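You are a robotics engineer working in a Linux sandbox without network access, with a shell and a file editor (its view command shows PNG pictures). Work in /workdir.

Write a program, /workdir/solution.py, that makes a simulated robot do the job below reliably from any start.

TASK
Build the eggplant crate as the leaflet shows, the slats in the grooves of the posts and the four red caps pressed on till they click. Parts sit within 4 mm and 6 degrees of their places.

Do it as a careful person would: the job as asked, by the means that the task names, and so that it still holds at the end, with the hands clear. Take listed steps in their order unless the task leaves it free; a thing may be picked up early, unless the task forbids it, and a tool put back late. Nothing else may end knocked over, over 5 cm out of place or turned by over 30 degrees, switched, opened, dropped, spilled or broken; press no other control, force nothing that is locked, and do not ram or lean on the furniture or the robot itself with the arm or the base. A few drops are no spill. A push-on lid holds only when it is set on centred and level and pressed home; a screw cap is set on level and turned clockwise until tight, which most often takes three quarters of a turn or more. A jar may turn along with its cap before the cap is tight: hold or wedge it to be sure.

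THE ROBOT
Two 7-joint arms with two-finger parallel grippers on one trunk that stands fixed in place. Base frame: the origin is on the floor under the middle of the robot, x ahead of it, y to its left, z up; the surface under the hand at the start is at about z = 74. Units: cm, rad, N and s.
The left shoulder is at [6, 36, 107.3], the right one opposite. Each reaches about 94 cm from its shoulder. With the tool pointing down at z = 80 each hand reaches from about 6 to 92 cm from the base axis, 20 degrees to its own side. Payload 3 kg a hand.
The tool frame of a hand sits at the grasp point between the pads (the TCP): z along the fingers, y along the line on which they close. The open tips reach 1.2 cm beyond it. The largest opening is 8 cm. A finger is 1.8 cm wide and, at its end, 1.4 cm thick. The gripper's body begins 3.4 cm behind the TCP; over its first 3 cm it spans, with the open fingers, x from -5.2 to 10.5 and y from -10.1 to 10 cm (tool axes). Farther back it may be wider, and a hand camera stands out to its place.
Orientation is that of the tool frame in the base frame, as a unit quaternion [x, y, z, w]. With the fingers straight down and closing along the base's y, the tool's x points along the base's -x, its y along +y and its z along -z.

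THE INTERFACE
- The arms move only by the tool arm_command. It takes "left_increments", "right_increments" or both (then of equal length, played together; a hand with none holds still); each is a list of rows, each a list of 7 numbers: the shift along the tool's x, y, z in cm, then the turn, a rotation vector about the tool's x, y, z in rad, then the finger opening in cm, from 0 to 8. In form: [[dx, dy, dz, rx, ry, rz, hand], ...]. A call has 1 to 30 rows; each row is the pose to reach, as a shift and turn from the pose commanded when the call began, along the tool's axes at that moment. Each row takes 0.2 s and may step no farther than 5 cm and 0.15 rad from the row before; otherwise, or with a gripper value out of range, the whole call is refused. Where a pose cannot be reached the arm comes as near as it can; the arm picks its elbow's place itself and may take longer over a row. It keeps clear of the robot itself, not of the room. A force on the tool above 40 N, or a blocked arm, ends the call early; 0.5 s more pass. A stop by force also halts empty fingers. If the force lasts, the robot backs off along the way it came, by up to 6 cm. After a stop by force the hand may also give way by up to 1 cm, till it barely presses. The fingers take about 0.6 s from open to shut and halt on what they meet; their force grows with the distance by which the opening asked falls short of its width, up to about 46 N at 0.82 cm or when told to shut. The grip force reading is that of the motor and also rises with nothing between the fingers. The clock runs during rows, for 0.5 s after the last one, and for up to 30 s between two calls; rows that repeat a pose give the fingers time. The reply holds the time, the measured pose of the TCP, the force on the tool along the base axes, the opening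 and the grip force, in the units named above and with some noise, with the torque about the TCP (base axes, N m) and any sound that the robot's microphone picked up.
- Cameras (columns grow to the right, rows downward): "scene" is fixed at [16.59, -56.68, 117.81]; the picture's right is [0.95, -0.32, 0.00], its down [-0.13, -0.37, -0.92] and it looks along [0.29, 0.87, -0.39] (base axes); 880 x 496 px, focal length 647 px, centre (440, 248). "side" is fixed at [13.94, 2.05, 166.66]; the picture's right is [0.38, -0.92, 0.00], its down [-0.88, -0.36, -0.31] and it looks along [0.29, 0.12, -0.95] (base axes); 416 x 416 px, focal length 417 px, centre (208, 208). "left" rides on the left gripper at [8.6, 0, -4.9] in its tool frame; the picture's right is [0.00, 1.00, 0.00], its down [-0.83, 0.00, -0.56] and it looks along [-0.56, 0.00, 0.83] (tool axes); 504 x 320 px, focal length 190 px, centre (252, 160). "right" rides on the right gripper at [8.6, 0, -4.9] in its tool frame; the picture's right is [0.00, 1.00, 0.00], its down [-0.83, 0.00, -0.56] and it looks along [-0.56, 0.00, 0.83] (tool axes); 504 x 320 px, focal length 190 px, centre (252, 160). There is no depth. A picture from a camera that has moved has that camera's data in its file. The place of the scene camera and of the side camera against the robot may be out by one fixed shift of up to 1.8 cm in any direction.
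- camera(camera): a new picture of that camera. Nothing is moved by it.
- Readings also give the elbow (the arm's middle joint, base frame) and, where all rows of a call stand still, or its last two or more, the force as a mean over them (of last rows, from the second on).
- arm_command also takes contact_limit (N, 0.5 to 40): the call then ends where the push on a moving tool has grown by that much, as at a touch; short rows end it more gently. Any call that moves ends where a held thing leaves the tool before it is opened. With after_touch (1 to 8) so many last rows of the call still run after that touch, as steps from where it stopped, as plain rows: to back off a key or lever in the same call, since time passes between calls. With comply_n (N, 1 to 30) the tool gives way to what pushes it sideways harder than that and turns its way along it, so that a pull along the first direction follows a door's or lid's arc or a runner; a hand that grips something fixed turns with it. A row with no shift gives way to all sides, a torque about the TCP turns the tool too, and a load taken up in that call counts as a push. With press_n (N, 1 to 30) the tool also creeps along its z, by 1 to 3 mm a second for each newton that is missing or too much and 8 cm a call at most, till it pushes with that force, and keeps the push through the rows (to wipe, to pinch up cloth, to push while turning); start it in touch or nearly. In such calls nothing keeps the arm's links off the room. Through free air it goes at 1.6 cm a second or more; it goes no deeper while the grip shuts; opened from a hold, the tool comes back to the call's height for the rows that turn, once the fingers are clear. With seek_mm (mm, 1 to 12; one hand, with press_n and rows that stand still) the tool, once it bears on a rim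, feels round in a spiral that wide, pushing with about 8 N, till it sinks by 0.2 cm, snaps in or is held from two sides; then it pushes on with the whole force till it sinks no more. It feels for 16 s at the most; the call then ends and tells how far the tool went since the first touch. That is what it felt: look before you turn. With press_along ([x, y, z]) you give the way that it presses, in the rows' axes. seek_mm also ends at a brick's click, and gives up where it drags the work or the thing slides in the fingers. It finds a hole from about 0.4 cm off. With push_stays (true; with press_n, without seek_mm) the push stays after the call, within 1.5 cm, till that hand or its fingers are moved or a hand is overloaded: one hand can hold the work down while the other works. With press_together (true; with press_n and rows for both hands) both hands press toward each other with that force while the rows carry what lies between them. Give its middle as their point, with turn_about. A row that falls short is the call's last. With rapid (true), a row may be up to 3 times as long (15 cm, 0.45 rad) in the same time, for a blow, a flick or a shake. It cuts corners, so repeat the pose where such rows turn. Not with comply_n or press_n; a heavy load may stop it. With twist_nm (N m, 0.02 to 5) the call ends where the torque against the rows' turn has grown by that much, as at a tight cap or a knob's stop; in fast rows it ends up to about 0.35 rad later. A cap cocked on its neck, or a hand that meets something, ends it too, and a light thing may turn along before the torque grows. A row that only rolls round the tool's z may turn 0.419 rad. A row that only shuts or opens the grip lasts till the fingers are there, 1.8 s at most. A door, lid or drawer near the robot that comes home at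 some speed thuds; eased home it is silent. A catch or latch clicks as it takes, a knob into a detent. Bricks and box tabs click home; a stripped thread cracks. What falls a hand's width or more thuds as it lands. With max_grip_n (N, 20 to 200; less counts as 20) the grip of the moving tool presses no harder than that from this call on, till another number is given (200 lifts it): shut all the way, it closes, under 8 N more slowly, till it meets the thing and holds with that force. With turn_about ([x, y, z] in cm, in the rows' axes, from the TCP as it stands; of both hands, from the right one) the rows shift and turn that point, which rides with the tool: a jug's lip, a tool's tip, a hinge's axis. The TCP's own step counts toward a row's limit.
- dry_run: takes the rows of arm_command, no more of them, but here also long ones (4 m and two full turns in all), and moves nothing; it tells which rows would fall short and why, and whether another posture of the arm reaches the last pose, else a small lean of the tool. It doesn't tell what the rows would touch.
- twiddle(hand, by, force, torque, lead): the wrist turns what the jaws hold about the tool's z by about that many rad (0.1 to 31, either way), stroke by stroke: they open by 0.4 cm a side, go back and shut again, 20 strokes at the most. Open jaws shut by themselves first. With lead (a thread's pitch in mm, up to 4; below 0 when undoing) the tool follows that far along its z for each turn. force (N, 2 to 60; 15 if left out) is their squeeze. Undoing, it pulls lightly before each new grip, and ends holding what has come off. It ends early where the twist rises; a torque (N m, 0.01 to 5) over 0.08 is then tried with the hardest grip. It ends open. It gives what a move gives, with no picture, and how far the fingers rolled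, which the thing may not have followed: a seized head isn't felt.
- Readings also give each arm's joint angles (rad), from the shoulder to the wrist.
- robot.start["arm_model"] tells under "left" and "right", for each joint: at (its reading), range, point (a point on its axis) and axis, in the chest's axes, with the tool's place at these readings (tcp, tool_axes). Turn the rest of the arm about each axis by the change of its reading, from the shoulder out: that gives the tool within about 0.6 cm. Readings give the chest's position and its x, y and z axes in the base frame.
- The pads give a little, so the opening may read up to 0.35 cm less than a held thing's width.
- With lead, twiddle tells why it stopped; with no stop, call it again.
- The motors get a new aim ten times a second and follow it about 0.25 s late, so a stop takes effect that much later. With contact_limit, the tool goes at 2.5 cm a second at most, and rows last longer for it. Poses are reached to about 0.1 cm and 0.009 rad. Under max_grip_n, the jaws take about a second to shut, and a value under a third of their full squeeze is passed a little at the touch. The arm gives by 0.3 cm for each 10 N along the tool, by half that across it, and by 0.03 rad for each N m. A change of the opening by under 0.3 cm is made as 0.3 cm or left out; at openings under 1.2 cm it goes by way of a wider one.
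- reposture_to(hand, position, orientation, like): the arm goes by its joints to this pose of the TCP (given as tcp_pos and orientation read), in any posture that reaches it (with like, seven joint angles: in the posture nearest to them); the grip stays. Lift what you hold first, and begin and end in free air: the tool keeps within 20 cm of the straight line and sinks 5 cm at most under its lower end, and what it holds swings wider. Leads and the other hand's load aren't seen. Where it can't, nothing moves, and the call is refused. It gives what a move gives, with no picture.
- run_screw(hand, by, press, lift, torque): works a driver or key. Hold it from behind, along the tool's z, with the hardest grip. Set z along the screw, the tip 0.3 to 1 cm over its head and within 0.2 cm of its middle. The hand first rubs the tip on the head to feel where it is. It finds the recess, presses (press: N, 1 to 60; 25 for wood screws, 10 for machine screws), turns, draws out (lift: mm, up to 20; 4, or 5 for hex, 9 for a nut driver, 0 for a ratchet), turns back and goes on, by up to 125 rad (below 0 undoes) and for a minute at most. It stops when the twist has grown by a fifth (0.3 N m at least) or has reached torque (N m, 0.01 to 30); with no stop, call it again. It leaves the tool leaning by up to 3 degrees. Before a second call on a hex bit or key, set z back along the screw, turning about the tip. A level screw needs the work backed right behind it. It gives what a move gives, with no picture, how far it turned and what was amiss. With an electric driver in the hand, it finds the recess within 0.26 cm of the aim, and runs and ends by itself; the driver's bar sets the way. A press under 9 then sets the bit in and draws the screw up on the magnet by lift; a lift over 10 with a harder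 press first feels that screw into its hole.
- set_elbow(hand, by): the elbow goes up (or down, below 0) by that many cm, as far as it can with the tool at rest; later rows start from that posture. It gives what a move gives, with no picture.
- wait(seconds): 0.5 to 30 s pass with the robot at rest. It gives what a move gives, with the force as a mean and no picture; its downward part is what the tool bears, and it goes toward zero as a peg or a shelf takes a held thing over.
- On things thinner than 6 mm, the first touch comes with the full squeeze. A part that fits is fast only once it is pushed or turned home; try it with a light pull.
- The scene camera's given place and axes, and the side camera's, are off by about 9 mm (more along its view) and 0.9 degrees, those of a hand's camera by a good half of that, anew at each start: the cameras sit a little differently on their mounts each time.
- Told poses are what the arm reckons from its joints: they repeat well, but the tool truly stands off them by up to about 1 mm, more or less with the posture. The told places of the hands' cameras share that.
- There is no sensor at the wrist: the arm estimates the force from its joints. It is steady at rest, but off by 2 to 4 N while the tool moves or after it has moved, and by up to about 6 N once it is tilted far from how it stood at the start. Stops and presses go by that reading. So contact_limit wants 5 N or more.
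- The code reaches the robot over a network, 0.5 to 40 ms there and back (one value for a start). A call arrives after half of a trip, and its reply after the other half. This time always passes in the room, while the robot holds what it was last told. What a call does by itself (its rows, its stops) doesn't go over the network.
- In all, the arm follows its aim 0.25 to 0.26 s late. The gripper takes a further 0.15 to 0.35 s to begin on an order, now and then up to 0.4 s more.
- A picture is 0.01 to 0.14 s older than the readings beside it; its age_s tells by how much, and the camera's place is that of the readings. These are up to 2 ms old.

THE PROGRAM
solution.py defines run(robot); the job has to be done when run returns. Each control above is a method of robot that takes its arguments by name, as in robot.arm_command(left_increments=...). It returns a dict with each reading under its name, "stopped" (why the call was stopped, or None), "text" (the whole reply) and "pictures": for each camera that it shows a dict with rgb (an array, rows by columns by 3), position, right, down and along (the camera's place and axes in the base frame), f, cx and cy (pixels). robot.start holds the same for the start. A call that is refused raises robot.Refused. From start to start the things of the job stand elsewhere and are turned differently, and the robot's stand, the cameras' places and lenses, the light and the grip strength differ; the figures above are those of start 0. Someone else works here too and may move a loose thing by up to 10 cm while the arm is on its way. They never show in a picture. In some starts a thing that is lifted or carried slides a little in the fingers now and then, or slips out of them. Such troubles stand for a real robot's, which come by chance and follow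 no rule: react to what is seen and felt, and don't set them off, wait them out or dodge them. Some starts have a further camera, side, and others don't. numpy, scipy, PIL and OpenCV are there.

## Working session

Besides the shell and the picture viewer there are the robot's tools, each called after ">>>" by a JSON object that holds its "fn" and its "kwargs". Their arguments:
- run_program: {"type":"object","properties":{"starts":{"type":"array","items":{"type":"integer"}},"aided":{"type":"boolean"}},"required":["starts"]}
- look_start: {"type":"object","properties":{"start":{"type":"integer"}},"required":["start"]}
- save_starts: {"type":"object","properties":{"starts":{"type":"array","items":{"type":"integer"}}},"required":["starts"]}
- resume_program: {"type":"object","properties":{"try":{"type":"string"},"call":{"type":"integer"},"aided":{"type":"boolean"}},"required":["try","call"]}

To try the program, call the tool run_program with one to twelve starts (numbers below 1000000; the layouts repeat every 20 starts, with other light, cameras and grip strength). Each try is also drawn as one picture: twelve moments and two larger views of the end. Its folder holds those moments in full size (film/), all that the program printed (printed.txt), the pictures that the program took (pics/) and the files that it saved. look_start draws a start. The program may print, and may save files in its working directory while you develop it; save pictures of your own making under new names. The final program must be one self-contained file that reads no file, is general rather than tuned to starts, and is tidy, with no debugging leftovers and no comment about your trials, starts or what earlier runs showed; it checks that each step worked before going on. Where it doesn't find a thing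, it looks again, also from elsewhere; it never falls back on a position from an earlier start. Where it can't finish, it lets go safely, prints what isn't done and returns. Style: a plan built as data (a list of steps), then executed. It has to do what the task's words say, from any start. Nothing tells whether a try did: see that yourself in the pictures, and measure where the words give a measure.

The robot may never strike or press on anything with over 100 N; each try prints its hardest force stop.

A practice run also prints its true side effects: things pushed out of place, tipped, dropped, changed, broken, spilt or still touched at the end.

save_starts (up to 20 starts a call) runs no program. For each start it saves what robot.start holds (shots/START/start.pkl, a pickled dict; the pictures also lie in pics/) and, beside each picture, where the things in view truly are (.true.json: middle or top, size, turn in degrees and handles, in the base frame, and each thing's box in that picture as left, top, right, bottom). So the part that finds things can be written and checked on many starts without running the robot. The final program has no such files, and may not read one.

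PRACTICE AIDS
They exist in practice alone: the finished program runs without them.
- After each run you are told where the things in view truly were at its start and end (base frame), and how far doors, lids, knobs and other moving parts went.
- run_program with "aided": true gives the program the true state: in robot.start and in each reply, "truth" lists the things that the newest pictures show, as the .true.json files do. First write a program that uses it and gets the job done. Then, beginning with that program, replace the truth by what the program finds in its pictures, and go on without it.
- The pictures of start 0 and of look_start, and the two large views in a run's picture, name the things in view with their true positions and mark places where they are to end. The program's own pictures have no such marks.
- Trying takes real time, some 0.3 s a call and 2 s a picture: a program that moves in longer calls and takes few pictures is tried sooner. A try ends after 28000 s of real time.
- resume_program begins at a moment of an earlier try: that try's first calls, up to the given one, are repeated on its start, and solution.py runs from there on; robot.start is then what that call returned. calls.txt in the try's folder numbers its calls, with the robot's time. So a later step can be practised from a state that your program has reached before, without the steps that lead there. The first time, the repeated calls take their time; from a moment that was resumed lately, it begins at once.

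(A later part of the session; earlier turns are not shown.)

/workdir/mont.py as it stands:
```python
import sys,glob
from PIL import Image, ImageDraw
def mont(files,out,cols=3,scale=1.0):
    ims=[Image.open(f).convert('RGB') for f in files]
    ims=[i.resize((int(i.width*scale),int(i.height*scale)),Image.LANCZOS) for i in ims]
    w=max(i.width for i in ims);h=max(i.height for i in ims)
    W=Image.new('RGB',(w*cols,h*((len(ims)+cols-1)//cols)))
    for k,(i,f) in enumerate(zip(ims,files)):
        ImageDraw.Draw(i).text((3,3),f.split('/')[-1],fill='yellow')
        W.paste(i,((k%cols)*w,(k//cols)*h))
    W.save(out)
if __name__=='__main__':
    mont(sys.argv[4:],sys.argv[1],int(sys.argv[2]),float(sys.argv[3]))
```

```bash
cd /workdir; grep -E "^  #(75|76|77|78|79|90|91|92|93) |left the tool" runs/010*/log.txt | sed 's/, /,/g' | cut -c1-330; grep "long slat\|long rack" runs/010*/log.txt | head -5 | cut -c1-150; python - <<'E'
from dev import *
start,tape=pickle.load(open('runs/010_start9/tape.pkl','rb'))
for k in (74,80,86,88,94,100):
    print(k,[(t['centre'],t['yaw'],t['tilt']) for t in tape[k-1][2]['truth'] if t['name']=='long slat'])
E
python mont.py v/a.png 2 1.6 runs/010_start9/pics/{074,080,088,094}_left.png
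```

```text
  #75 l [56.49,51.78,78.22,6.83,10.1,0.37] err [-0.06,-0.01,-0.02] w 1.89 F [-1.06,1.82,0.87] ey 43 {'contact_limit': 8} 
  #76 l [56.57,51.77,78.25,6.81,9.64,0.23] err [0.02,-0.02,0.01] w 0.69 F [-1.0,1.19,0.72] ey 43  
  #77 l [56.49,51.77,80.75,6.81,9.64,0.23] err [-0.06,-0.02,0.01] w 0.0 F [-1.97,-0.09,0.1] ey 42  stopped in row 7 (left hand): the held thing left the tool; the commanded pose is now the measured one
  #79 l [63.83,29.77,90.1,-97.67,10.39,-0.21] err [-0.03,-0.02,0.0] w 0.0 F [-2.27,0.45,1.85] ey 36  
  #90 l [60.98,48.87,78.25,6.94,10.1,0.38] err [-0.02,-0.0,0.03] w 0.69 F [0.18,-0.06,0.04] ey 41  
  #91 l [61.01,48.87,80.74,6.94,10.1,0.38] err [0.01,-0.0,0.02] w 0.63 F [-0.07,1.22,-1.51] ey 41  
  #93 l [75.55,24.1,90.12,-97.48,9.84,0.09] err [-0.03,-0.02,0.01] w 0.63 F [0.1,-0.29,0.43] ey 35  
     best long rack (60.93 50.65 73.99|-173.2 -0.0 -0.0) d [0.06 -0.16 -0.01|-0.0 -0.0 0.8] 0.70
     best long slat (61.51 45.61 74.79|-173.2 -0.0 -1.0) d [0.01 -0.03 0.00|-0.9 -0.0 -0.0] 0.73
     best long slat (61.13 48.95 74.79|-173.3 -0.1 -0.5) d [-0.00 0.01 -0.00|-0.4 -0.1 -0.0] 0.81
     best long slat (60.68 52.28 74.79|-173.2 0.1 -0.0) d [0.05 0.05 -0.00|-0.0 0.1 -0.0] 0.76
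     best long slat (60.30 55.66 74.79|-173.3 -0.0 -0.0) d [0.03 0.05 -0.00|0.0 -0.0 -0.0] 0.75
74 [([60.0, 55.5, 77.0], 7.0, 0), ([60.4, 52.1, 77.0], 7.0, 0), ([60.8, 48.7, 77.0], 7.0, 0), ([61.2, 45.4, 77.0], 7.0, 0)]
80 [([60.0, 55.5, 77.0], 7.0, 0), ([60.0, 52.1, 77.0], 7.0, 0), ([60.8, 48.7, 77.0], 7.0, 0), ([61.2, 45.4, 77.0], 7.0, 0)]
86 [([60.0, 55.5, 77.0], 7.0, 0), ([60.0, 52.1, 77.0], 7.0, 0), ([60.8, 48.7, 77.0], 7.0, 0), ([61.2, 45.4, 77.0], 7.0, 0)]
88 [([60.0, 55.5, 77.0], 7.0, 0), ([60.0, 52.1, 77.0], 7.0, 0), ([60.8, 48.7, 77.0], 7.0, 0), ([61.2, 45.4, 77.0], 7.0, 0)]
94 [([60.0, 55.5, 77.0], 7.0, 0), ([60.0, 52.1, 77.0], 7.0, 0), ([75.6, 24.2, 88.9], -98.0, 1), ([61.2, 45.4, 77.0], 7.0, 0)]
100 [([60.0, 55.5, 77.0], 7.0, 0), ([60.0, 52.1, 77.0], 7.0, 0), ([75.7, 23.9, 78.0], -98.0, 0), ([61.2, 45.4, 77.0], 7.0, 0)]Traceback (most recent call last):
  File "/workdir/mont.py", line 13, in <module>
    mont(sys.argv[4:],sys.argv[1],int(sys.argv[2]),float(sys.argv[3]))
    ~~~~^^^^^^^^^^^^^^^^^^^^^^^^^^^^^^^^^^^^^^^^^^^^^^^^^^^^^^^^^^^^^^
  File "/workdir/mont.py", line 4, in mont
    ims=[Image.open(f).convert('RGB') for f in files]
         ~~~~~~~~~~^^^
    fp = builtins.open(filename, "rb")
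FileNotFoundError: [Errno 2] No such file or directory: 'runs/010_start9/pics/074_left.png'
```

View /workdir/v/a.png

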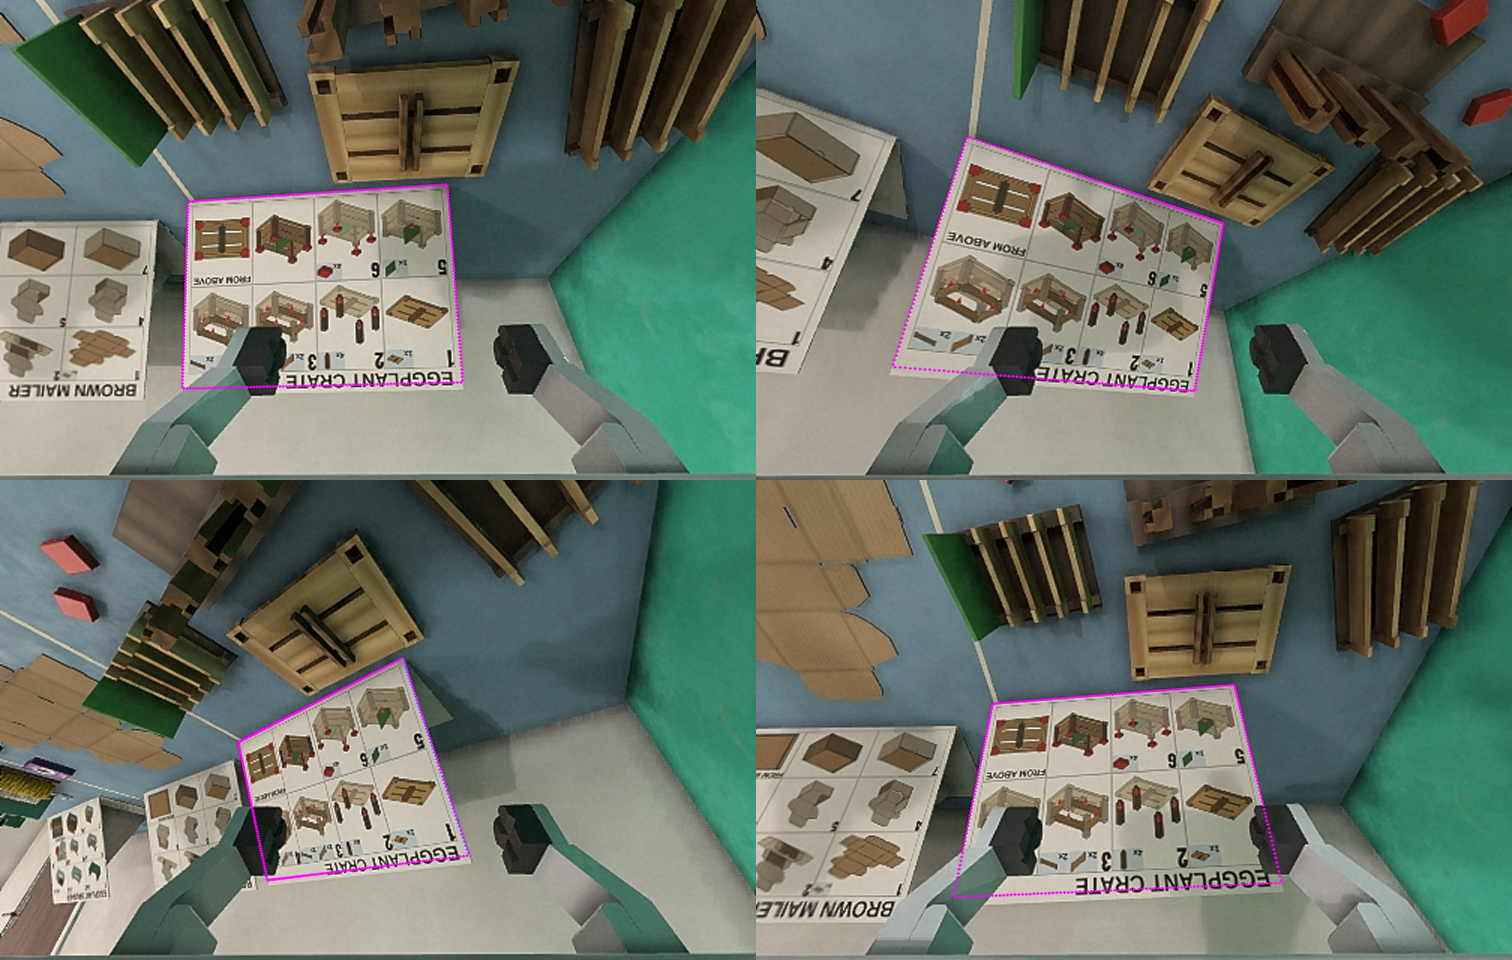

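```bash
cd /workdir && ls && wc -l parts/*.py && cat parts/a_geometry.py parts/b_kit.py
```

```text
base_exp.py
build.py
core.py
dev.py
ed.py
fix3.pkl
hooks.py
lg.sh
log.txt
mont.py
parts
pics
replay.py
runs
shots
solution.py
src
start0
t1.py
t10.py
t11.py
t12.py
t13.py
t2.py
t3.py
t4.py
t5.py
t6.py
t7.py
t8.py
t9.py
v
  150 parts/a_geometry.py
  102 parts/b_kit.py
  276 parts/c_vision.py
  189 parts/d_arm.py
  353 parts/e_job.py
 1070 total
"""Builds the eggplant crate: floor, posts, two rings of slats, divider, caps.

Lengths are in cm, angles in degrees unless a name says otherwise. A pose is a 4 x 4 matrix.
"""
import itertools
from functools import lru_cache

import cv2
import numpy as np
from scipy.spatial import ConvexHull, cKDTree
from scipy.spatial.transform import Rotation


# ------------------------------------------------------------------ geometry

UP = np.array([0.0, 0.0, 1.0])
DOWN = np.diag([-1.0, 1.0, -1.0])
SIGNS = (-1, 1)


def unit(v):
    return v / (np.linalg.norm(v, axis=-1, keepdims=True) + 1e-12)


def frame(axes=np.eye(3), origin=(0, 0, 0)):
    T = np.eye(4)
    T[:3, :3], T[:3, 3] = axes, origin
    return T


def shift(x=0.0, y=0.0, z=0.0):
    return frame(origin=(x, y, z))


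def turn(axis, degrees):
    return frame(Rotation.from_euler(axis, degrees, degrees=True).as_matrix())


def upright(x, y, z, yaw=0.0):
    return shift(x, y, z) @ turn('z', yaw)


def inv(T):
    return np.linalg.inv(T)


def apply(T, points):
    return np.asarray(points, float) @ T[:3, :3].T + T[:3, 3]


def twist(v):
    return frame(Rotation.from_rotvec(v[3:]).as_matrix(), v[:3])


def untwist(T):
    return np.r_[T[:3, 3], Rotation.from_matrix(T[:3, :3]).as_rotvec()]


def yaw_of(T):
    return np.degrees(np.arctan2(T[1, 0], T[0, 0]))


def lean_of(T):
    return np.degrees(np.arccos(np.clip(T[2, 2], -1, 1)))


def wrap(degrees):
    return (degrees + 180) % 360 - 180


def apart(A, B):
    """How far two poses lie from each other: (cm, degrees)."""
    d = untwist(inv(A) @ B)
    return np.linalg.norm(d[:3]), np.degrees(np.linalg.norm(d[3:]))


def loft(*levels):
    """The corners of a convex piece given by rectangles (z, x0, x1, y0, y1)."""
    return np.array([(x, y, z) for z, x0, x1, y0, y1 in levels for x in (x0, x1) for y in (y0, y1)], float)


def box(x0, x1, y0, y1, z0, z1):
    return loft((z0, x0, x1, y0, y1), (z1, x0, x1, y0, y1))


def hull_planes(piece):
    planes = ConvexHull(piece).equations
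    return planes[np.unique(planes.round(5) + 0.0, axis=0, return_index=True)[1]]


class Shape:
    """A union of convex pieces, with points along its outer edges."""

    def __init__(self, pieces, spacing=0.25):
        self.pieces = [np.asarray(piece, float) for piece in pieces]
        self.faces = [hull_planes(piece) for piece in self.pieces]
        self.planes = np.vstack(self.faces)
        self.first = np.cumsum([0] + [len(planes) for planes in self.faces[:-1]])
        self.corners = np.vstack(self.pieces)
        self.middle = (self.corners.min(0) + self.corners.max(0)) / 2
        self.radius = np.linalg.norm(self.corners - self.middle, axis=1).max()
        rows = np.vstack([self._sample(number, *edge, spacing) for number, edge in enumerate(self._edges())])
        self.points, self.tangents, self.face_a, self.face_b = (rows[:, k:k + 3] for k in (0, 3, 6, 9))
        self.step, self.from_end, self.edge = rows[:, 12], rows[:, 13], rows[:, 14].astype(int)

    def _edges(self):
        for piece, planes in zip(self.pieces, self.faces):
            on = abs(piece @ planes[:, :3].T + planes[:, 3]) < 1e-4
            for a, b in itertools.combinations(range(len(planes)), 2):
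                ends = piece[on[:, a] & on[:, b]]
                if len(ends) >= 2:
                    along = ends @ np.cross(planes[a, :3], planes[b, :3])
                    yield ends[along.argmin()], ends[along.argmax()], planes[a, :3], planes[b, :3]

    def _sample(self, number, start, end, a, b, spacing):
        length, tangent = np.linalg.norm(end - start), unit(end - start)
        count = int(round(length / spacing))
        along = (np.arange(count) + 0.5) * length / max(count, 1)
        points = start + np.outer(along, tangent)
        free = ~self.holds(points + 0.02 * (np.cross(a, tangent) + a)) & ~self.holds(points + 0.02 * (np.cross(tangent, b) + b))
        same = np.tile(np.r_[tangent, a, b, length / max(count, 1)], (count, 1))
        return np.c_[points, same, np.minimum(along, length - along), np.full(count, number)][free]

    def holds(self, points):
        depth = points @ self.planes[:, :3].T + self.planes[:, 3]
        return (np.maximum.reduceat(depth, self.first, axis=1) < 0).any(1)

    def hides(self, eye, points, grown=-0.002):
        """Which of the points this shape covers when seen from eye, all in the shape's frame."""
        rays, to_middle = unit(points - eye), self.middle - eye
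        near = to_middle @ to_middle - (rays @ to_middle) ** 2 < (self.radius + 0.3) ** 2
        hidden = np.zeros(len(points), bool)
        if near.any():
            rate = (points[near] - eye) @ self.planes[:, :3].T
            t = -(self.planes[:, :3] @ eye + self.planes[:, 3] - grown) / np.where(rate == 0, 1e-12, rate)
            enter = np.maximum.reduceat(np.where(rate < 0, t, 0), self.first, axis=1)
            leave = np.minimum.reduceat(np.where(rate >= 0, t, 1), self.first, axis=1)
            hidden[near] = (np.maximum(enter, 0) < np.minimum(leave, 1)).any(1)
        return hidden


class Thing:
    """A shape at a pose in the base frame."""

    def __init__(self, kind, pose, shape=None):
        self.kind, self.pose, self.shape = kind, pose, shape or SHAPES[kind]

    @property
    def middle(self):
        return apply(self.pose, self.shape.middle)


# ------------------------------------------------------------------ the kit and the hand

TABLE = 74.0
DECK = 1.8                              # top of the crate's floor
CORNER = (9.5, 6.2)                     # the sockets, from the floor's middle
POST_HEIGHT, TENON, SLAT_HEIGHT, DIVIDER_HEIGHT, CAP_HEIGHT, CAP_DEPTH = 9.7, 1.5, 4.4, 8.2, 1.55, 0.8
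LONG, SHORT = 17.8, 11.2
RACK_BED, RACK_PITCH = 0.8, 3.4


def floor_shape(socket=0.73):
    x, y = CORNER
    pieces = [box(-8.1, 8.1, -2.2, 2.2, 0, DECK)]
    for a in SIGNS:
        pieces += [box(a * 8.1, a * 10.9, socket - y, y - socket, 0, DECK), box(-8.1, 8.1, a * 3.0, a * 7.4, 0, DECK),
                   box(a * 0.5, a * 1.23, -4.95, 4.95, DECK, 3.2)]
        for b in SIGNS:
            beside = b * (y - socket), b * (y + socket), 0, DECK
            pieces += [box(a * 8.1, a * 10.9, b * (y + socket), b * 7.6, 0, DECK),
                       box(a * 8.1, a * (x - socket), *beside), box(a * (x + socket), a * 10.9, *beside)]
    return Shape(pieces)


def post_shape(groove=0.4, tenon=0.665, bevel=0.12):
    """Origin in the middle of the shoulder; the grooves face +x and +y."""
    def lip(x0, x1, y0, y1):
        return loft((0, x0, x1, y0, y1), (POST_HEIGHT - 0.28, x0, x1, y0, y1),
                    (POST_HEIGHT, x0 + bevel, x1 - bevel, y0 + bevel, y1 - bevel))
    tip = tenon - bevel
    return Shape([box(-1.2, 0.5, -1.2, 0.5, 0, POST_HEIGHT),
                  lip(0.38, 1.2, -1.2, -groove), lip(-1.2, -groove, 0.38, 1.2), lip(groove, 1.2, groove, 1.2),
                  loft((0, -tenon, tenon, -tenon, tenon), (0.3 - TENON, -tenon, tenon, -tenon, tenon), (-TENON, -tip, tip, -tip, tip))])


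def board(x0, x1, height, bevel=0.08):
    whole, slim = (x0, x1, -0.35, 0.35), (x0 + bevel, x1 - bevel, bevel - 0.35, 0.35 - bevel)
    return loft((0, *slim), (0.3, *whole), (height - 0.3, *whole), (height, *slim))


def slat_shape(length):
    """Origin in the middle of the foot, x along the slat."""
    end = length / 2
    return Shape([box(1.6 - end, end - 1.6, -0.35, 0.35, 0.5, SLAT_HEIGHT - 0.5),
                  board(-end, 1.6 - end, SLAT_HEIGHT), board(end - 1.6, end, SLAT_HEIGHT)])


def rack_slots(count):
    return [RACK_PITCH * ((count - 1) / 2 - k) for k in range(count)]


def rack_shape(length, count):
    end, side = length / 2, RACK_PITCH * count / 2 - 0.1
    cuts = [side] + [y + d for y in rack_slots(count) for d in (0.5, -0.5)] + [-side]
    return Shape([box(-end - 0.35, end + 0.35, -side, side, 0, 0.62)] +
                 [box(a * (end - 1.3), a * (end - 0.3), y0, y1, 0.62, 2.07) for a in SIGNS for y0, y1 in zip(cuts[::2], cuts[1::2])])


SHAPES = {
    'floor': floor_shape(),
    'post': post_shape(),
    'long slat': slat_shape(LONG),
    'short slat': slat_shape(SHORT),
    'divider': Shape([board(-5.67, 5.67, DIVIDER_HEIGHT, 0.06)]),
    'cap': Shape([box(-1.53, 1.53, -1.53, 1.53, 0, CAP_HEIGHT)], 0.15),
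    'post rack': Shape([box(-2.3, 2.3, -10.8, 10.8, 0, 1.95), box(-8.05, -2.3, -10.8, 10.8, 0, 0.4)]),
    'long rack': rack_shape(LONG, 4),
    'short rack': rack_shape(SHORT, 5),
    'leaflet': Shape([apply(shift(z=0.55) @ turn('y', 30), box(0, 0.15, -20.9, 20.9, 0, 30.3))], 0.5),
}

# What each rack holds when it is full, and where.
RACKS = {
    'long rack': [('long slat', shift(0, y, RACK_BED)) for y in rack_slots(4)],
    'short rack': [(kind, shift(0, y, RACK_BED)) for kind, y in zip(['short slat'] * 4 + ['divider'], rack_slots(5))],
    'post rack': [('post', shift(0, y, 1.95)) for y in (8.1, 2.7, -2.7, -8.1)],
}

# The hand camera on its mount, in the tool frame.
MOUNT = frame(np.array([(0, 1, 0), (-0.8268, 0, -0.5625), (-0.5625, 0, 0.8268)]).T, (8.6, 0, -4.9))

HAND_BODY = [
    loft((-3.4, -1.7, 1.7, -9.4, 9.4), (-4.5, -2.0, 2.0, -10.3, 10.1), (-9.0, -3.2, 3.2, -10.3, 10.2), (-12.5, -3.2, 3.2, -9.5, 10.2)),
    box(-5.25, -2.0, -1.7, 1.7, -8.2, -4.5),                                            # box on its back
    np.array([(x, y, z) for x, z in ((9.25, -4.8), (11.1, -7.2), (9.2, -8.6), (7.4, -6.1)) for y in (-1.25, 1.25)]),    # camera
    np.array([(x, y, z) for x, z in ((2.5, -9.0), (8.0, -6.7), (8.4, -7.7), (2.9, -10.0)) for y in (-0.5, 0.5)]),       # its stalk
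    box(-6.0, 5.0, -9.3, 5.0, -16.0, -10.7), box(-6.0, 6.0, -6.0, 6.0, -27.0, -16.0),   # wrist
]


def finger_pieces(opening):
    half = opening / 2
    return [piece * (1, side, 1) for side in SIGNS for piece in (
        box(-0.9, 0.9, half, half + 1.4, -0.7, 1.2),
        loft((-0.6, -0.95, 0.95, half + 0.5, half + 1.45), (-2.3, -1.05, 1.05, half + 0.3, half + 2.55),
             (-3.5, -1.05, 1.05, half + 0.3, half + 2.55)))]


@lru_cache(maxsize=None)
def finger_shape(opening):
    return Shape(finger_pieces(opening), 1.0)
```

```bash
cd /workdir && cat parts/c_vision.py
```

```text
# ------------------------------------------------------------------ seeing

class Lens:
    """How a camera truly sits against its told place."""

    def __init__(self):
        self.error = np.eye(4)


class View:
    """A picture from a hand's camera."""

    def __init__(self, picture, lens, opening):
        self.lens, self.slack = lens, np.eye(4)
        self.rgb = np.asarray(picture['rgb'], np.float32)
        self.soft = cv2.GaussianBlur(self.rgb, (0, 0), 0.7)
        self.focal, self.centre = picture['f'], np.array([picture['cx'], picture['cy']]) - 0.5
        self.limit = np.array(self.rgb.shape[1::-1]) - (4, 12)
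        axes = Rotation.from_matrix(np.array([picture['right'], picture['down'], picture['along']], float).T).as_matrix()
        self.told = frame(axes, picture['position'])
        self.tool = self.told @ inv(MOUNT)
        self.fingers = Thing('fingers', self.tool, finger_shape(round(opening, 1)))

    @property
    def pose(self):
        return self.told @ self.lens.error @ self.slack

    def project(self, points):
        q = apply(inv(self.pose), points)
        return self.centre + self.focal * q[..., :2] / np.maximum(q[..., 2:], 1e-3)

    def shows(self, pixels):
        return (pixels > 3).all(-1) & (pixels < self.limit).all(-1)

    def on_level(self, pixels, z):
        """Where the rays through these pixels meet the level plane at z."""
        flat = (np.asarray(pixels, float) - self.centre) / self.focal
        rays = np.concatenate([flat, np.ones_like(flat[..., :1])], -1) @ self.pose[:3, :3].T
        return self.pose[:3, 3] + rays * (z - self.pose[2, 3]) / np.minimum(rays[..., 2:], -1e-3)

    def mask(self, thing):
        """1 where the thing is in the picture."""
        mask = np.zeros(self.rgb.shape[:2], np.float32)
        for piece in thing.shape.pieces:
            corners = self.project(apply(thing.pose, piece)).clip(-4000, 4000).round().astype(np.int32)
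            cv2.fillConvexPoly(mask, cv2.convexHull(corners), 1)
        return mask

    def covered(self, points, scenery):
        """Which of the points lie behind the fingers or behind things of the scenery."""
        hidden = np.zeros(len(points), bool)
        for thing in [self.fingers, *scenery]:
            back = inv(thing.pose)
            grown = 0.12 if thing is self.fingers else -0.002
            hidden |= thing.shape.hides(apply(back, self.pose[:3, 3]), apply(back, points), grown)
        return hidden


def sample(image, pixels):
    grid = pixels.reshape(-1, pixels.shape[-2], 2).astype(np.float32)
    found = cv2.remap(image, grid, None, cv2.INTER_CUBIC, borderMode=cv2.BORDER_REPLICATE)
    return found.reshape(pixels.shape[:-1] + image.shape[2:])


class Edges:
    """The edges of a thing that a view should show, and the nearest edges that it does show."""

    def __init__(self, view, thing, scenery):
        self.view, self.thing, shape = view, thing, thing.shape
        to_camera = inv(view.pose) @ thing.pose
        to_eye = inv(to_camera)[:3, 3] - shape.points
        facing_a, facing_b = (to_eye * shape.face_a).sum(1), (to_eye * shape.face_b).sum(1)
        world, q = apply(thing.pose, shape.points), apply(to_camera, shape.points)
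        pixels = view.project(world)
        index = np.flatnonzero((np.maximum(facing_a, facing_b) > 0) & (q[:, 2] > 1.5) & view.shows(pixels) & (world[:, 2] > TABLE - 1))
        index = index[~view.covered(world[index], {*scenery, thing})]
        q, tangent = q[index], shape.tangents[index] @ to_camera[:3, :3].T
        along = view.focal * (tangent[:, :2] - q[:, :2] / q[:, 2:] * tangent[:, 2:]) / q[:, 2:]
        self.index, self.pixels, self.scale = index, pixels[index], np.linalg.norm(along, axis=1)
        self.normals = unit(along)[:, ::-1] * (-1, 1)
        self.outline = (facing_a * facing_b)[index] < 0
        self.length = shape.step[index] * self.scale
        self.offset = self.weight = self.strength = np.zeros(len(index))

    def search(self, reach):
        """Looks across each edge, up to reach pixels far, for the likeliest step in colour."""
        if len(self.index) == 0:
            return self
        across = np.arange(-reach - 1.5, reach + 1.51, 0.5)
        line = self.pixels[:, None] + across[:, None] * self.normals[:, None]
        along = (self.normals[:, ::-1] * (1, -1))[:, None]
        profile = sum(sample(self.view.soft, line + k * along) for k in (-1, 0, 1)) / 3
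        slope = np.linalg.norm(profile[:, 2:] - profile[:, :-2], axis=2)
        peak = (slope[:, 1:-1] >= slope[:, :-2]) & (slope[:, 1:-1] > slope[:, 2:])
        merit = np.where(peak, np.minimum(slope[:, 1:-1], 25) * np.exp(-0.5 * (across[2:-2] / (0.6 * reach)) ** 2), 0)
        rows, best = np.arange(len(merit)), merit.argmax(1) + 1
        before, top, after = slope[rows, best - 1], slope[rows, best], slope[rows, best + 1]
        self.offset = across[best + 1] + 0.5 * np.clip(0.5 * (before - after) / np.minimum(before - 2 * top + after, -1e-6), -0.5, 0.5)
        self.strength = np.where(merit.max(1) > 0, top, 0)
        self.weight = np.minimum(self.length / 3, 1) * np.clip((self.strength - 3) / 10, 0, 1) * self.distinct()
        return self

    def distinct(self):
        """Less than 1 where an edge runs too near another one, or its own end, to be placed well."""
        shape, factor = self.thing.shape, np.ones(len(self.index))
        i, j = cKDTree(self.pixels).query_pairs(4.0, output_type='ndarray').T
        edge, gap = shape.edge[self.index], abs(((self.pixels[i] - self.pixels[j]) * self.normals[i]).sum(1))
        crowded = (edge[i] != edge[j]) & (abs((self.normals[i] * self.normals[j]).sum(1)) > 0.9) & (gap > 0.3) & (gap < 2.5)
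        factor[np.r_[i[crowded], j[crowded]]] = 0.15
        return np.where(shape.from_end[self.index] * self.scale < 1.5, 0.3, 1) * factor


def support(views, things, scenery, creases=False):
    """The share of the things' outline that the views bear out, and its length in pixels."""
    met = whole = 0.0
    for view, thing in itertools.product(views, things):
        edges = Edges(view, thing, scenery).search(2)
        length = edges.length * (edges.outline | creases)
        met += (length * np.clip((edges.strength - 2) / 4, 0, 1) * np.clip(1.6 - abs(edges.offset), 0, 1)).sum()
        whole += length.sum()
    return met / max(whole, 1e-6), whole


class Group:
    """Things that are fitted as one rigid body. play: its likely shift (cm) and turn (rad) about the pivot."""

    def __init__(self, things, play, pivot=None):
        self.things, self.play = list(things), play
        self.pivot = self.origin = self.things[0].pose if pivot is None else pivot

    def move_to(self, pivot):
        change, self.pivot = pivot @ inv(self.pivot), pivot
        for thing in self.things:
            thing.pose = change @ thing.pose


STANDING = (2, 2, 0.02, 0.001, 0.001, 0.3)
LENS_PLAY = (0.5, 0.5, 0.5, 0.015, 0.015, 0.015)
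ARM_PLAY = (0.04, 0.04, 0.04, 0.0007, 0.0007, 0.0007)
RIGID = (1e-6,) * 6


def fit(views, groups, scenery, reaches=(4, 3, 2, 2), lens=None):
    """Moves the groups, and the lens if one is given, till their edges lie on those in the views."""
    count = len(groups)
    slack_play = ARM_PLAY if len(views) > 1 else RIGID
    stiffness = np.concatenate([g.play for g in groups] + [LENS_PLAY if lens else RIGID] + [slack_play] * len(views)) ** -2.0
    scenery = {*scenery, *(thing for group in groups for thing in group.things)}
    for reach in reaches:
        seen = [(k, i, Edges(view, thing, scenery).search(reach))
                for k, view in enumerate(views) for i, group in enumerate(groups) for thing in group.things]
        for _ in range(4):
            now = [inv(g.origin) @ g.pivot for g in groups] + [lens.error if lens else np.eye(4)] + [v.slack for v in views]
            normal, pull = np.diag(stiffness), -stiffness * np.concatenate([untwist(T) for T in now])
            for k, i, edges in seen:
                if len(edges.index) < 3:
                    continue
                view, n = edges.view, edges.normals
                p = apply(inv(groups[i].pivot) @ edges.thing.pose, edges.thing.shape.points[edges.index])
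                to_camera = inv(view.pose) @ groups[i].pivot
                q = apply(to_camera, p)
                miss = ((edges.pixels - view.centre - view.focal * q[:, :2] / q[:, 2:]) * n).sum(1) + edges.offset
                by_point = view.focal / q[:, 2:] * np.c_[n, -(n * q[:, :2]).sum(1) / q[:, 2]]
                by_shift, by_camera = by_point @ to_camera[:3, :3], -np.c_[by_point, np.cross(q, by_point)]
                slopes = np.c_[by_shift, np.cross(p, by_shift), by_camera, by_camera]
                weight = edges.weight / (1 + (miss / (0.2 * reach)) ** 2) ** 2
                columns = (6 * np.array([[i], [count], [count + 1 + k]]) + np.arange(6)).ravel()
                normal[np.ix_(columns, columns)] += slopes.T @ (slopes * weight[:, None])
                pull[columns] += slopes.T @ (weight * miss)
            steps = np.linalg.solve(normal, pull).reshape(-1, 6)
            for group, step in zip(groups, steps):
                group.move_to(group.pivot @ twist(step))
            if lens:
                lens.error = lens.error @ twist(steps[count])
            for view, step in zip(views, steps[count + 1:]):
                view.slack = view.slack @ twist(step)


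def ramp(value, low, high):
    return np.clip((value - low) / (high - low), 0, 1)


def colours(view):
    """Per pixel, from 0 to 1, how much it looks like each of the materials."""
    light = np.log(view.soft + 10)
    bright, warm, green = light.mean(2), light[..., 0] - light[..., 2], light[..., 1] - light[..., ::2].mean(2)
    table = ramp(warm, -0.05, -0.15) * ramp(green, 0.35, 0.25)
    bright = bright - np.median(bright[table > 0.5] if (table > 0.5).any() else bright)
    red = ramp(warm, 0.45, 0.6) * ramp(green, -0.08, -0.18)
    wood = ramp(warm, 0.05, 0.25) * ramp(green, 0.45, 0.3) * (1 - red)
    return {'table': table, 'red': red, 'wood': wood, 'pale': wood * ramp(bright, -0.8, 0.3), 'dark': wood * ramp(bright, 0.2, -0.2),
            'green': ramp(green, 0.3, 0.45) * ramp(warm, -0.35, -0.2), 'paper': ramp(bright, 0.1, 0.3) * ramp(abs(warm), 0.3, 0.2)}


def ring(x0, x1, y0, y1, width=1.2):
    return [(x0 - width, x0, y0, y1), (x1, x1 + width, y0, y1), (x0, x1, y0 - width, y0), (x0, x1, y1, y1 + width)]


def strips(length, places, width=0.7):
    return [(-length / 2, length / 2, y - width / 2, y + width / 2) for y in places]


def slat_rack_look(length, slots):
    top, between = RACK_BED + SLAT_HEIGHT - 0.4, [y + d for y in slots for d in (-1.0, 1.0)]
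    beyond = [(a * (length / 2 + 0.4), a * (length / 2 + 1.6), y - 0.35, y + 0.35) for a in SIGNS for y in slots]
    return [('pale', top, 1.5, strips(length, slots)), ('pale', top, -1.0, strips(length, between)), ('pale', top, -0.5, beyond)]


# How the things look from above: (material, height, weight, rectangles x0, x1, y0, y1).
LOOKS = {
    'floor': [('pale', DECK, 1.6, [(-10.9, 10.9, -7.6, 7.6)]), ('pale', DECK, -0.8, ring(-10.9, 10.9, -7.6, 7.6)),
              ('pale', DECK, -0.8, strips(16, (-2.6, 2.6), 0.5) +
               [(a * 9.0, a * 10.0, b * 5.7, b * 6.7) for a in SIGNS for b in SIGNS])],
    'long rack': slat_rack_look(LONG, rack_slots(4)),
    'short rack': slat_rack_look(SHORT, rack_slots(5)[:4]) + [('green', 7.5, 0.5, strips(SHORT, rack_slots(5)[4:]))],
    'post rack': [('dark', 0.5, 1, [(-8, 2.25, -10.7, 10.7)]), ('wood', 0.5, -1, ring(-8, 2.25, -10.7, 10.7)),
                  ('wood', 11.0, 0.5, strips(2.4, (8.1, 2.7, -2.7, -8.1), 2.4))],
    'leaflet': [('paper', 0.6, 1, [(0, 1.0, -20.9, 20.9)]), ('table', 0.6, 0.7, [(-1.2, -0.2, -20.9, 20.9)]),
                ('paper', 0.6, -0.3, [(0, 1.0, 21.2, 23), (0, 1.0, -23, -21.2)])],
}


class Overhead:
    """Views redrawn as seen from straight above, for searching the whole table."""
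    CELL = 0.25

    def __init__(self, views, area=(15, 100, -30, 75)):
        self.views, self.colours, self.maps = views, [colours(view) for view in views], {}
        self.grid = np.dstack(np.meshgrid(np.arange(*area[:2], self.CELL), np.arange(*area[2:], self.CELL)))

    def map(self, material, height):
        if (material, height) not in self.maps:
            points, total, count = np.dstack([self.grid, np.full(self.grid.shape[:2], TABLE + height)]), 0, 1e-6
            for view, colour in zip(self.views, self.colours):
                pixels = view.project(points)
                seen = view.shows(pixels) * (sample(view.mask(view.fingers), pixels) < 0.5)
                total, count = total + seen * sample(colour[material], pixels), count + seen
            self.maps[material, height] = (total / count).astype(np.float32)
        return self.maps[material, height]

    def wall(self, beyond):
        """The table's left edge, where the wall stands, as a line (normal x, normal y, distance) past y = beyond."""
        table, y, best = self.map('table', 0), self.grid[:, 0, 1], (0.0, np.array([0, 1.0, self.grid[-1, 0, 1]]))
        fall = np.maximum(np.roll(table, 2, axis=0) - np.roll(table, -2, axis=0), 0)[:, abs(self.grid[0, :, 0] - 60) < 22]
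        for slope in np.arange(-0.2, 0.2, 0.005):
            shear = np.float32([[1, 0, 0], [-slope, 1, slope * fall.shape[1] / 2]])
            merit = cv2.warpAffine(fall, shear, fall.shape[::-1]).mean(1) * (y > beyond) * (y < y[-4])
            if merit.max() > best[0]:
                near = merit * (abs(y - y[merit.argmax()]) < 0.8)
                best = merit.max(), np.array([-slope, 1, near @ y / near.sum() - slope * 60]) / np.hypot(slope, 1)
        return best[1]

    def search(self, look, allowed=True, count=3):
        """The likeliest places of a standing thing with this look, as (merit, pose)."""
        half = int(max(np.hypot(r[i], r[j]) for *_, rectangles in look for r in rectangles for i in (0, 1) for j in (2, 3)) / self.CELL) + 2
        kernels = {}
        for material, height, weight, rectangles in look:
            layer = np.zeros((2 * half + 1, 2 * half + 1), np.float32)
            for rectangle in rectangles:
                x0, x1, y0, y1 = np.round(np.array(rectangle) / self.CELL).astype(int) + half
                layer[min(y0, y1):max(y0, y1) + 1, min(x0, x1):max(x0, x1) + 1] = 1
            kernels[material, height] = kernels.get((material, height), 0) + weight * layer / layer.sum()
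        best, best_yaw = np.full(self.grid.shape[:2], -1.0), np.zeros(self.grid.shape[:2])
        for yaw in range(0, 360, 3):
            turning = cv2.getRotationMatrix2D((half, half), -yaw, 1)
            merit = sum(cv2.filter2D(self.map(*key), -1, cv2.warpAffine(kernel, turning, kernel.shape), borderType=cv2.BORDER_CONSTANT)
                        for key, kernel in kernels.items())
            best_yaw, best = np.where(merit > best, yaw, best_yaw), np.maximum(merit, best)
        best, found = np.where(allowed, best, -1), []
        for _ in range(count):
            cell = np.unravel_index(best.argmax(), best.shape)
            found.append((best[cell], upright(*self.grid[cell], TABLE, best_yaw[cell])))
            best[np.linalg.norm(self.grid - self.grid[cell], axis=2) < 2.5] = -1
        return found
```

```bash
cd /workdir && cat parts/d_arm.py
```

```text
# ------------------------------------------------------------------ room to move

def skin(pieces, spacing):
    """Points all over the surface of convex pieces."""
    points = []
    for piece in pieces:
        for a, b, c in piece[ConvexHull(piece).simplices]:
            n = int(np.linalg.norm([b - a, c - a, c - b], axis=1).max() / spacing * 1.5) + 1
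            u, v = np.array([(i, j) for i in range(n + 1) for j in range(n + 1 - i)]).T / n
            points.append(a + np.outer(u, b - a) + np.outer(v, c - a))
    points = np.vstack(points)
    return np.vstack([*pieces, points[np.unique(np.round(points / spacing), axis=0, return_index=True)[1]]])


BODY_SKIN = np.vstack([skin(HAND_BODY[:4], 0.5), skin(HAND_BODY[4:], 1.2)])


@lru_cache(maxsize=None)
def hand_skin(opening):
    return np.vstack([BODY_SKIN, skin(finger_pieces(opening), 0.3)])


class Relief:
    """The heights of the table and of what stands on it, and the wall beside it."""
    CELL, ORIGIN, SIZE = 0.125, np.array([5.0, -55.0]), (880, 1080)

    def __init__(self, things, wall):
        self.wall, self.widened = wall, {}
        self.heights = np.full(self.SIZE, TABLE, np.float32)
        for thing in things:
            for piece, planes in zip(thing.shape.pieces, thing.shape.faces):
                self.add(apply(thing.pose, piece), planes @ inv(thing.pose))

    def cells(self, points):
        return np.clip(np.round((points[:, :2] - self.ORIGIN) / self.CELL).astype(int), 0, np.subtract(self.SIZE, 1))

    def add(self, corners, planes):
        cells = self.cells(corners)
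        low, high = cells.min(0), cells.max(0) + 1
        inside = np.zeros(high - low, np.uint8)
        cv2.fillConvexPoly(inside, cv2.convexHull((cells - low)[:, ::-1].astype(np.int32)), 1)
        x, y = (self.ORIGIN[k] + self.CELL * np.arange(low[k], high[k]) for k in (0, 1))
        top = np.full(inside.shape, corners[:, 2].max())
        for a, b, c, d in planes[planes[:, 2] > 0.45]:
            top = np.minimum(top, -(d + a * x[:, None] + b * y) / c)
        patch = self.heights[low[0]:high[0], low[1]:high[1]]
        np.maximum(patch, top * inside, out=patch, casting='unsafe')

    def rise(self, points, margin):
        """How far the points must rise to be over everything within the margin beside them; below 0 if they are."""
        if margin not in self.widened:
            size = 2 * int(round(margin / self.CELL)) + 1
            self.widened[margin] = cv2.dilate(self.heights, cv2.getStructuringElement(cv2.MORPH_ELLIPSE, (size, size)))
        return (self.widened[margin][tuple(self.cells(points).T)] - points[:, 2]).max()

    def wall_gap(self, points):
        return (self.wall[2] - points[:, :2] @ self.wall[:2]).min()


# ------------------------------------------------------------------ the arms

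class Trouble(Exception):
    """A step did not go as planned."""


def tool_pose(x, y, z, yaw=0.0, pitch=0.0, roll=0.0):
    """Fingers down; at yaw 0 they close along y, with the camera toward the robot. Pitch raises the camera's side."""
    return frame(Rotation.from_euler('ZYX', (yaw, pitch, roll), degrees=True).as_matrix() @ DOWN, (x, y, z))


def raised(T, by):
    return shift(z=by) @ T


class Arm:
    UPPER_ARM, FOREARM, WRIST_DROP, WRIST_OFFSET = 32.66, 39.28, 20.7, 8.8

    def __init__(self, robot, side):
        self.robot, self.side, self.sign = robot, side, 1 if side == 'left' else -1
        self.shoulder = np.add(robot.start['chest position'], robot.start['arm_model'][side]['point'][0])
        self.roll_range = robot.start['arm_model'][side]['range'][6]
        self.lens, self.load, self.hold = Lens(), None, np.eye(4)
        self.read(robot.start)
        self.aim, self.opening = self.pose, min(self.width, 8.0)

    def read(self, reply):
        self.reply, self.width = reply, reply[self.side + '_grip_width']
        self.pose = frame(Rotation.from_quat(reply[self.side + '_orientation']).as_matrix(), reply[self.side + '_tcp_pos'])
        self.carry()

    def carry(self):
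        if self.load:
            self.load.pose = self.pose @ self.hold

    def look(self):
        view = View(self.robot.camera(camera=self.side)['pictures'][self.side], self.lens, self.width)
        self.pose = view.tool
        self.carry()
        return view

    def ease(self, T):
        """How well the arm gets to this pose with its elbow up: 1 with ease, 0 at its limit."""
        z = T[:3, 2]
        hub = T[:3, 3] - self.WRIST_DROP * z - self.shoulder
        forearm = hub * (1, 1, 0)
        for _ in range(3):
            outward = unit(forearm - (forearm @ z) * z)
            wrist = hub - self.WRIST_OFFSET * outward
            reach, way = np.linalg.norm(wrist), unit(wrist)
            dip = np.arccos(np.clip((reach ** 2 + self.FOREARM ** 2 - self.UPPER_ARM ** 2) / (2 * reach * self.FOREARM), -1, 1)) + 0.21
            forearm = way * np.cos(dip) - unit(UP - way[2] * way) * np.sin(dip)
        middle, half = np.mean(self.roll_range), np.ptp(self.roll_range) / 2
        roll = self.sign * np.arctan2(-outward @ T[:3, 1], -outward @ T[:3, 0])
        off_middle = abs((roll - middle + np.pi) % (2 * np.pi) - np.pi)
        return min((reach - 22.0) / 4, (70.5 - reach) / 4, (np.arccos(forearm @ z) - 0.15) / 0.3, (half - 0.2 - off_middle) / 0.5, 1.0)

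    def coordinates(self, T):
        """Position, yaw, pitch and roll, with the yaw counted the way that the wrist can turn."""
        yaw, pitch, roll = Rotation.from_matrix(T[:3, :3] @ DOWN).as_euler('ZYX', degrees=True)
        x, y, _ = T[:3, 3] - self.shoulder
        middle = np.degrees(np.arctan2(y, x) + self.sign * np.mean(self.roll_range))
        return np.r_[T[:3, 3], middle + wrap(yaw - middle), pitch, roll]

    def line(self, start, goal, step=4.0):
        a, b = self.coordinates(start), self.coordinates(goal)
        count = int(np.ceil(max(np.linalg.norm((b - a)[:3]) / step, abs(b - a)[3:].sum() / 8, 1)))
        return [tool_pose(*c) for c in np.linspace(a, b, count + 1)[1:]]

    def move(self, poses, opening=None, **options):
        """Goes through the poses. False if the arm stopped short."""
        self.opening = self.opening if opening is None else opening
        poses = list(poses) + [poses[-1]] * 2
        while poses:
            count = 20 if len(poses) > 22 else 22
            batch, poses = poses[:count], poses[count:]
            rows = [[*map(float, untwist(inv(self.aim) @ T)), float(self.opening)] for T in batch]
            self.read(self.robot.arm_command(**{self.side + '_increments': rows}, **options))
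            distance, angle = apart(batch[-1], self.pose)
            short = self.reply['stopped'] or 'out of reach' in self.reply['text']
            self.aim = self.pose if short or distance > 0.3 or angle > 1.0 else batch[-1]
            if short:
                return False
        return True

    def go(self, goal, step=4.0, **options):
        return self.move(self.line(self.aim, goal, step), **options)

    def true_to(self, goal):
        """The pose to ask for so that the tool, lagging as it does now, ends at the goal."""
        return goal @ inv(self.pose) @ self.aim

    def grip(self, opening):
        self.move([self.aim] * 3, opening)

    def outline(self, opening):
        """Points on the hand and on its load, in the tool frame."""
        if self.load:
            return np.vstack([hand_skin(round(self.width, 1)), apply(self.hold, self.load.shape.points)])
        return hand_skin(round(max(opening, self.width), 1))

    def route(self, goal, relief, opening):
        """Poses that lead to the goal over everything: straight, or else turning in the middle of the table."""
        points = self.outline(opening)
        gap = min(1.0, *(relief.wall_gap(apply(T, points)) - 0.1 for T in (self.aim, goal)))
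        middle = [frame(T[:3, :3], (48, 20 * self.sign, T[2, 3])) for T in (self.aim, goal)]
        for stops in ([self.aim, goal], [self.aim, *middle, goal]):
            floors = [TABLE]
            for a, b in zip(stops, stops[1:]):
                rises = [(T[2, 3], relief.rise(apply(T, points), 1.5) + 1.5) for T in [a] + self.line(a, b, 1.5)]
                floors.append(max([z + rise for z, rise in rises if rise > 0], default=TABLE))
            floors.append(TABLE)
            high = [raised(T, max(floors[k] - T[2, 3], floors[k + 1] - T[2, 3], 0)) for k, T in enumerate(stops)]
            corners, poses = [self.aim, *high, goal], []
            for a, b in zip(corners, corners[1:]):
                if not np.allclose(a, b, atol=1e-3):
                    poses += self.line(a, b) + [b]
            least = min(0, self.ease(self.aim) - 0.05)
            if all(self.ease(T) > least and relief.wall_gap(apply(T, points)) > gap for T in poses):
                return poses or [goal]
        return None

    def travel(self, goal, relief, opening=None):
        poses = self.route(goal, relief, self.opening if opening is None else opening)
        if poses is None:
            raise Trouble(f'the {self.side} hand has no free way')
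        if not self.move(poses, opening):
            raise Trouble(f'the {self.side} hand stopped on its way: {self.reply["stopped"]}')
```

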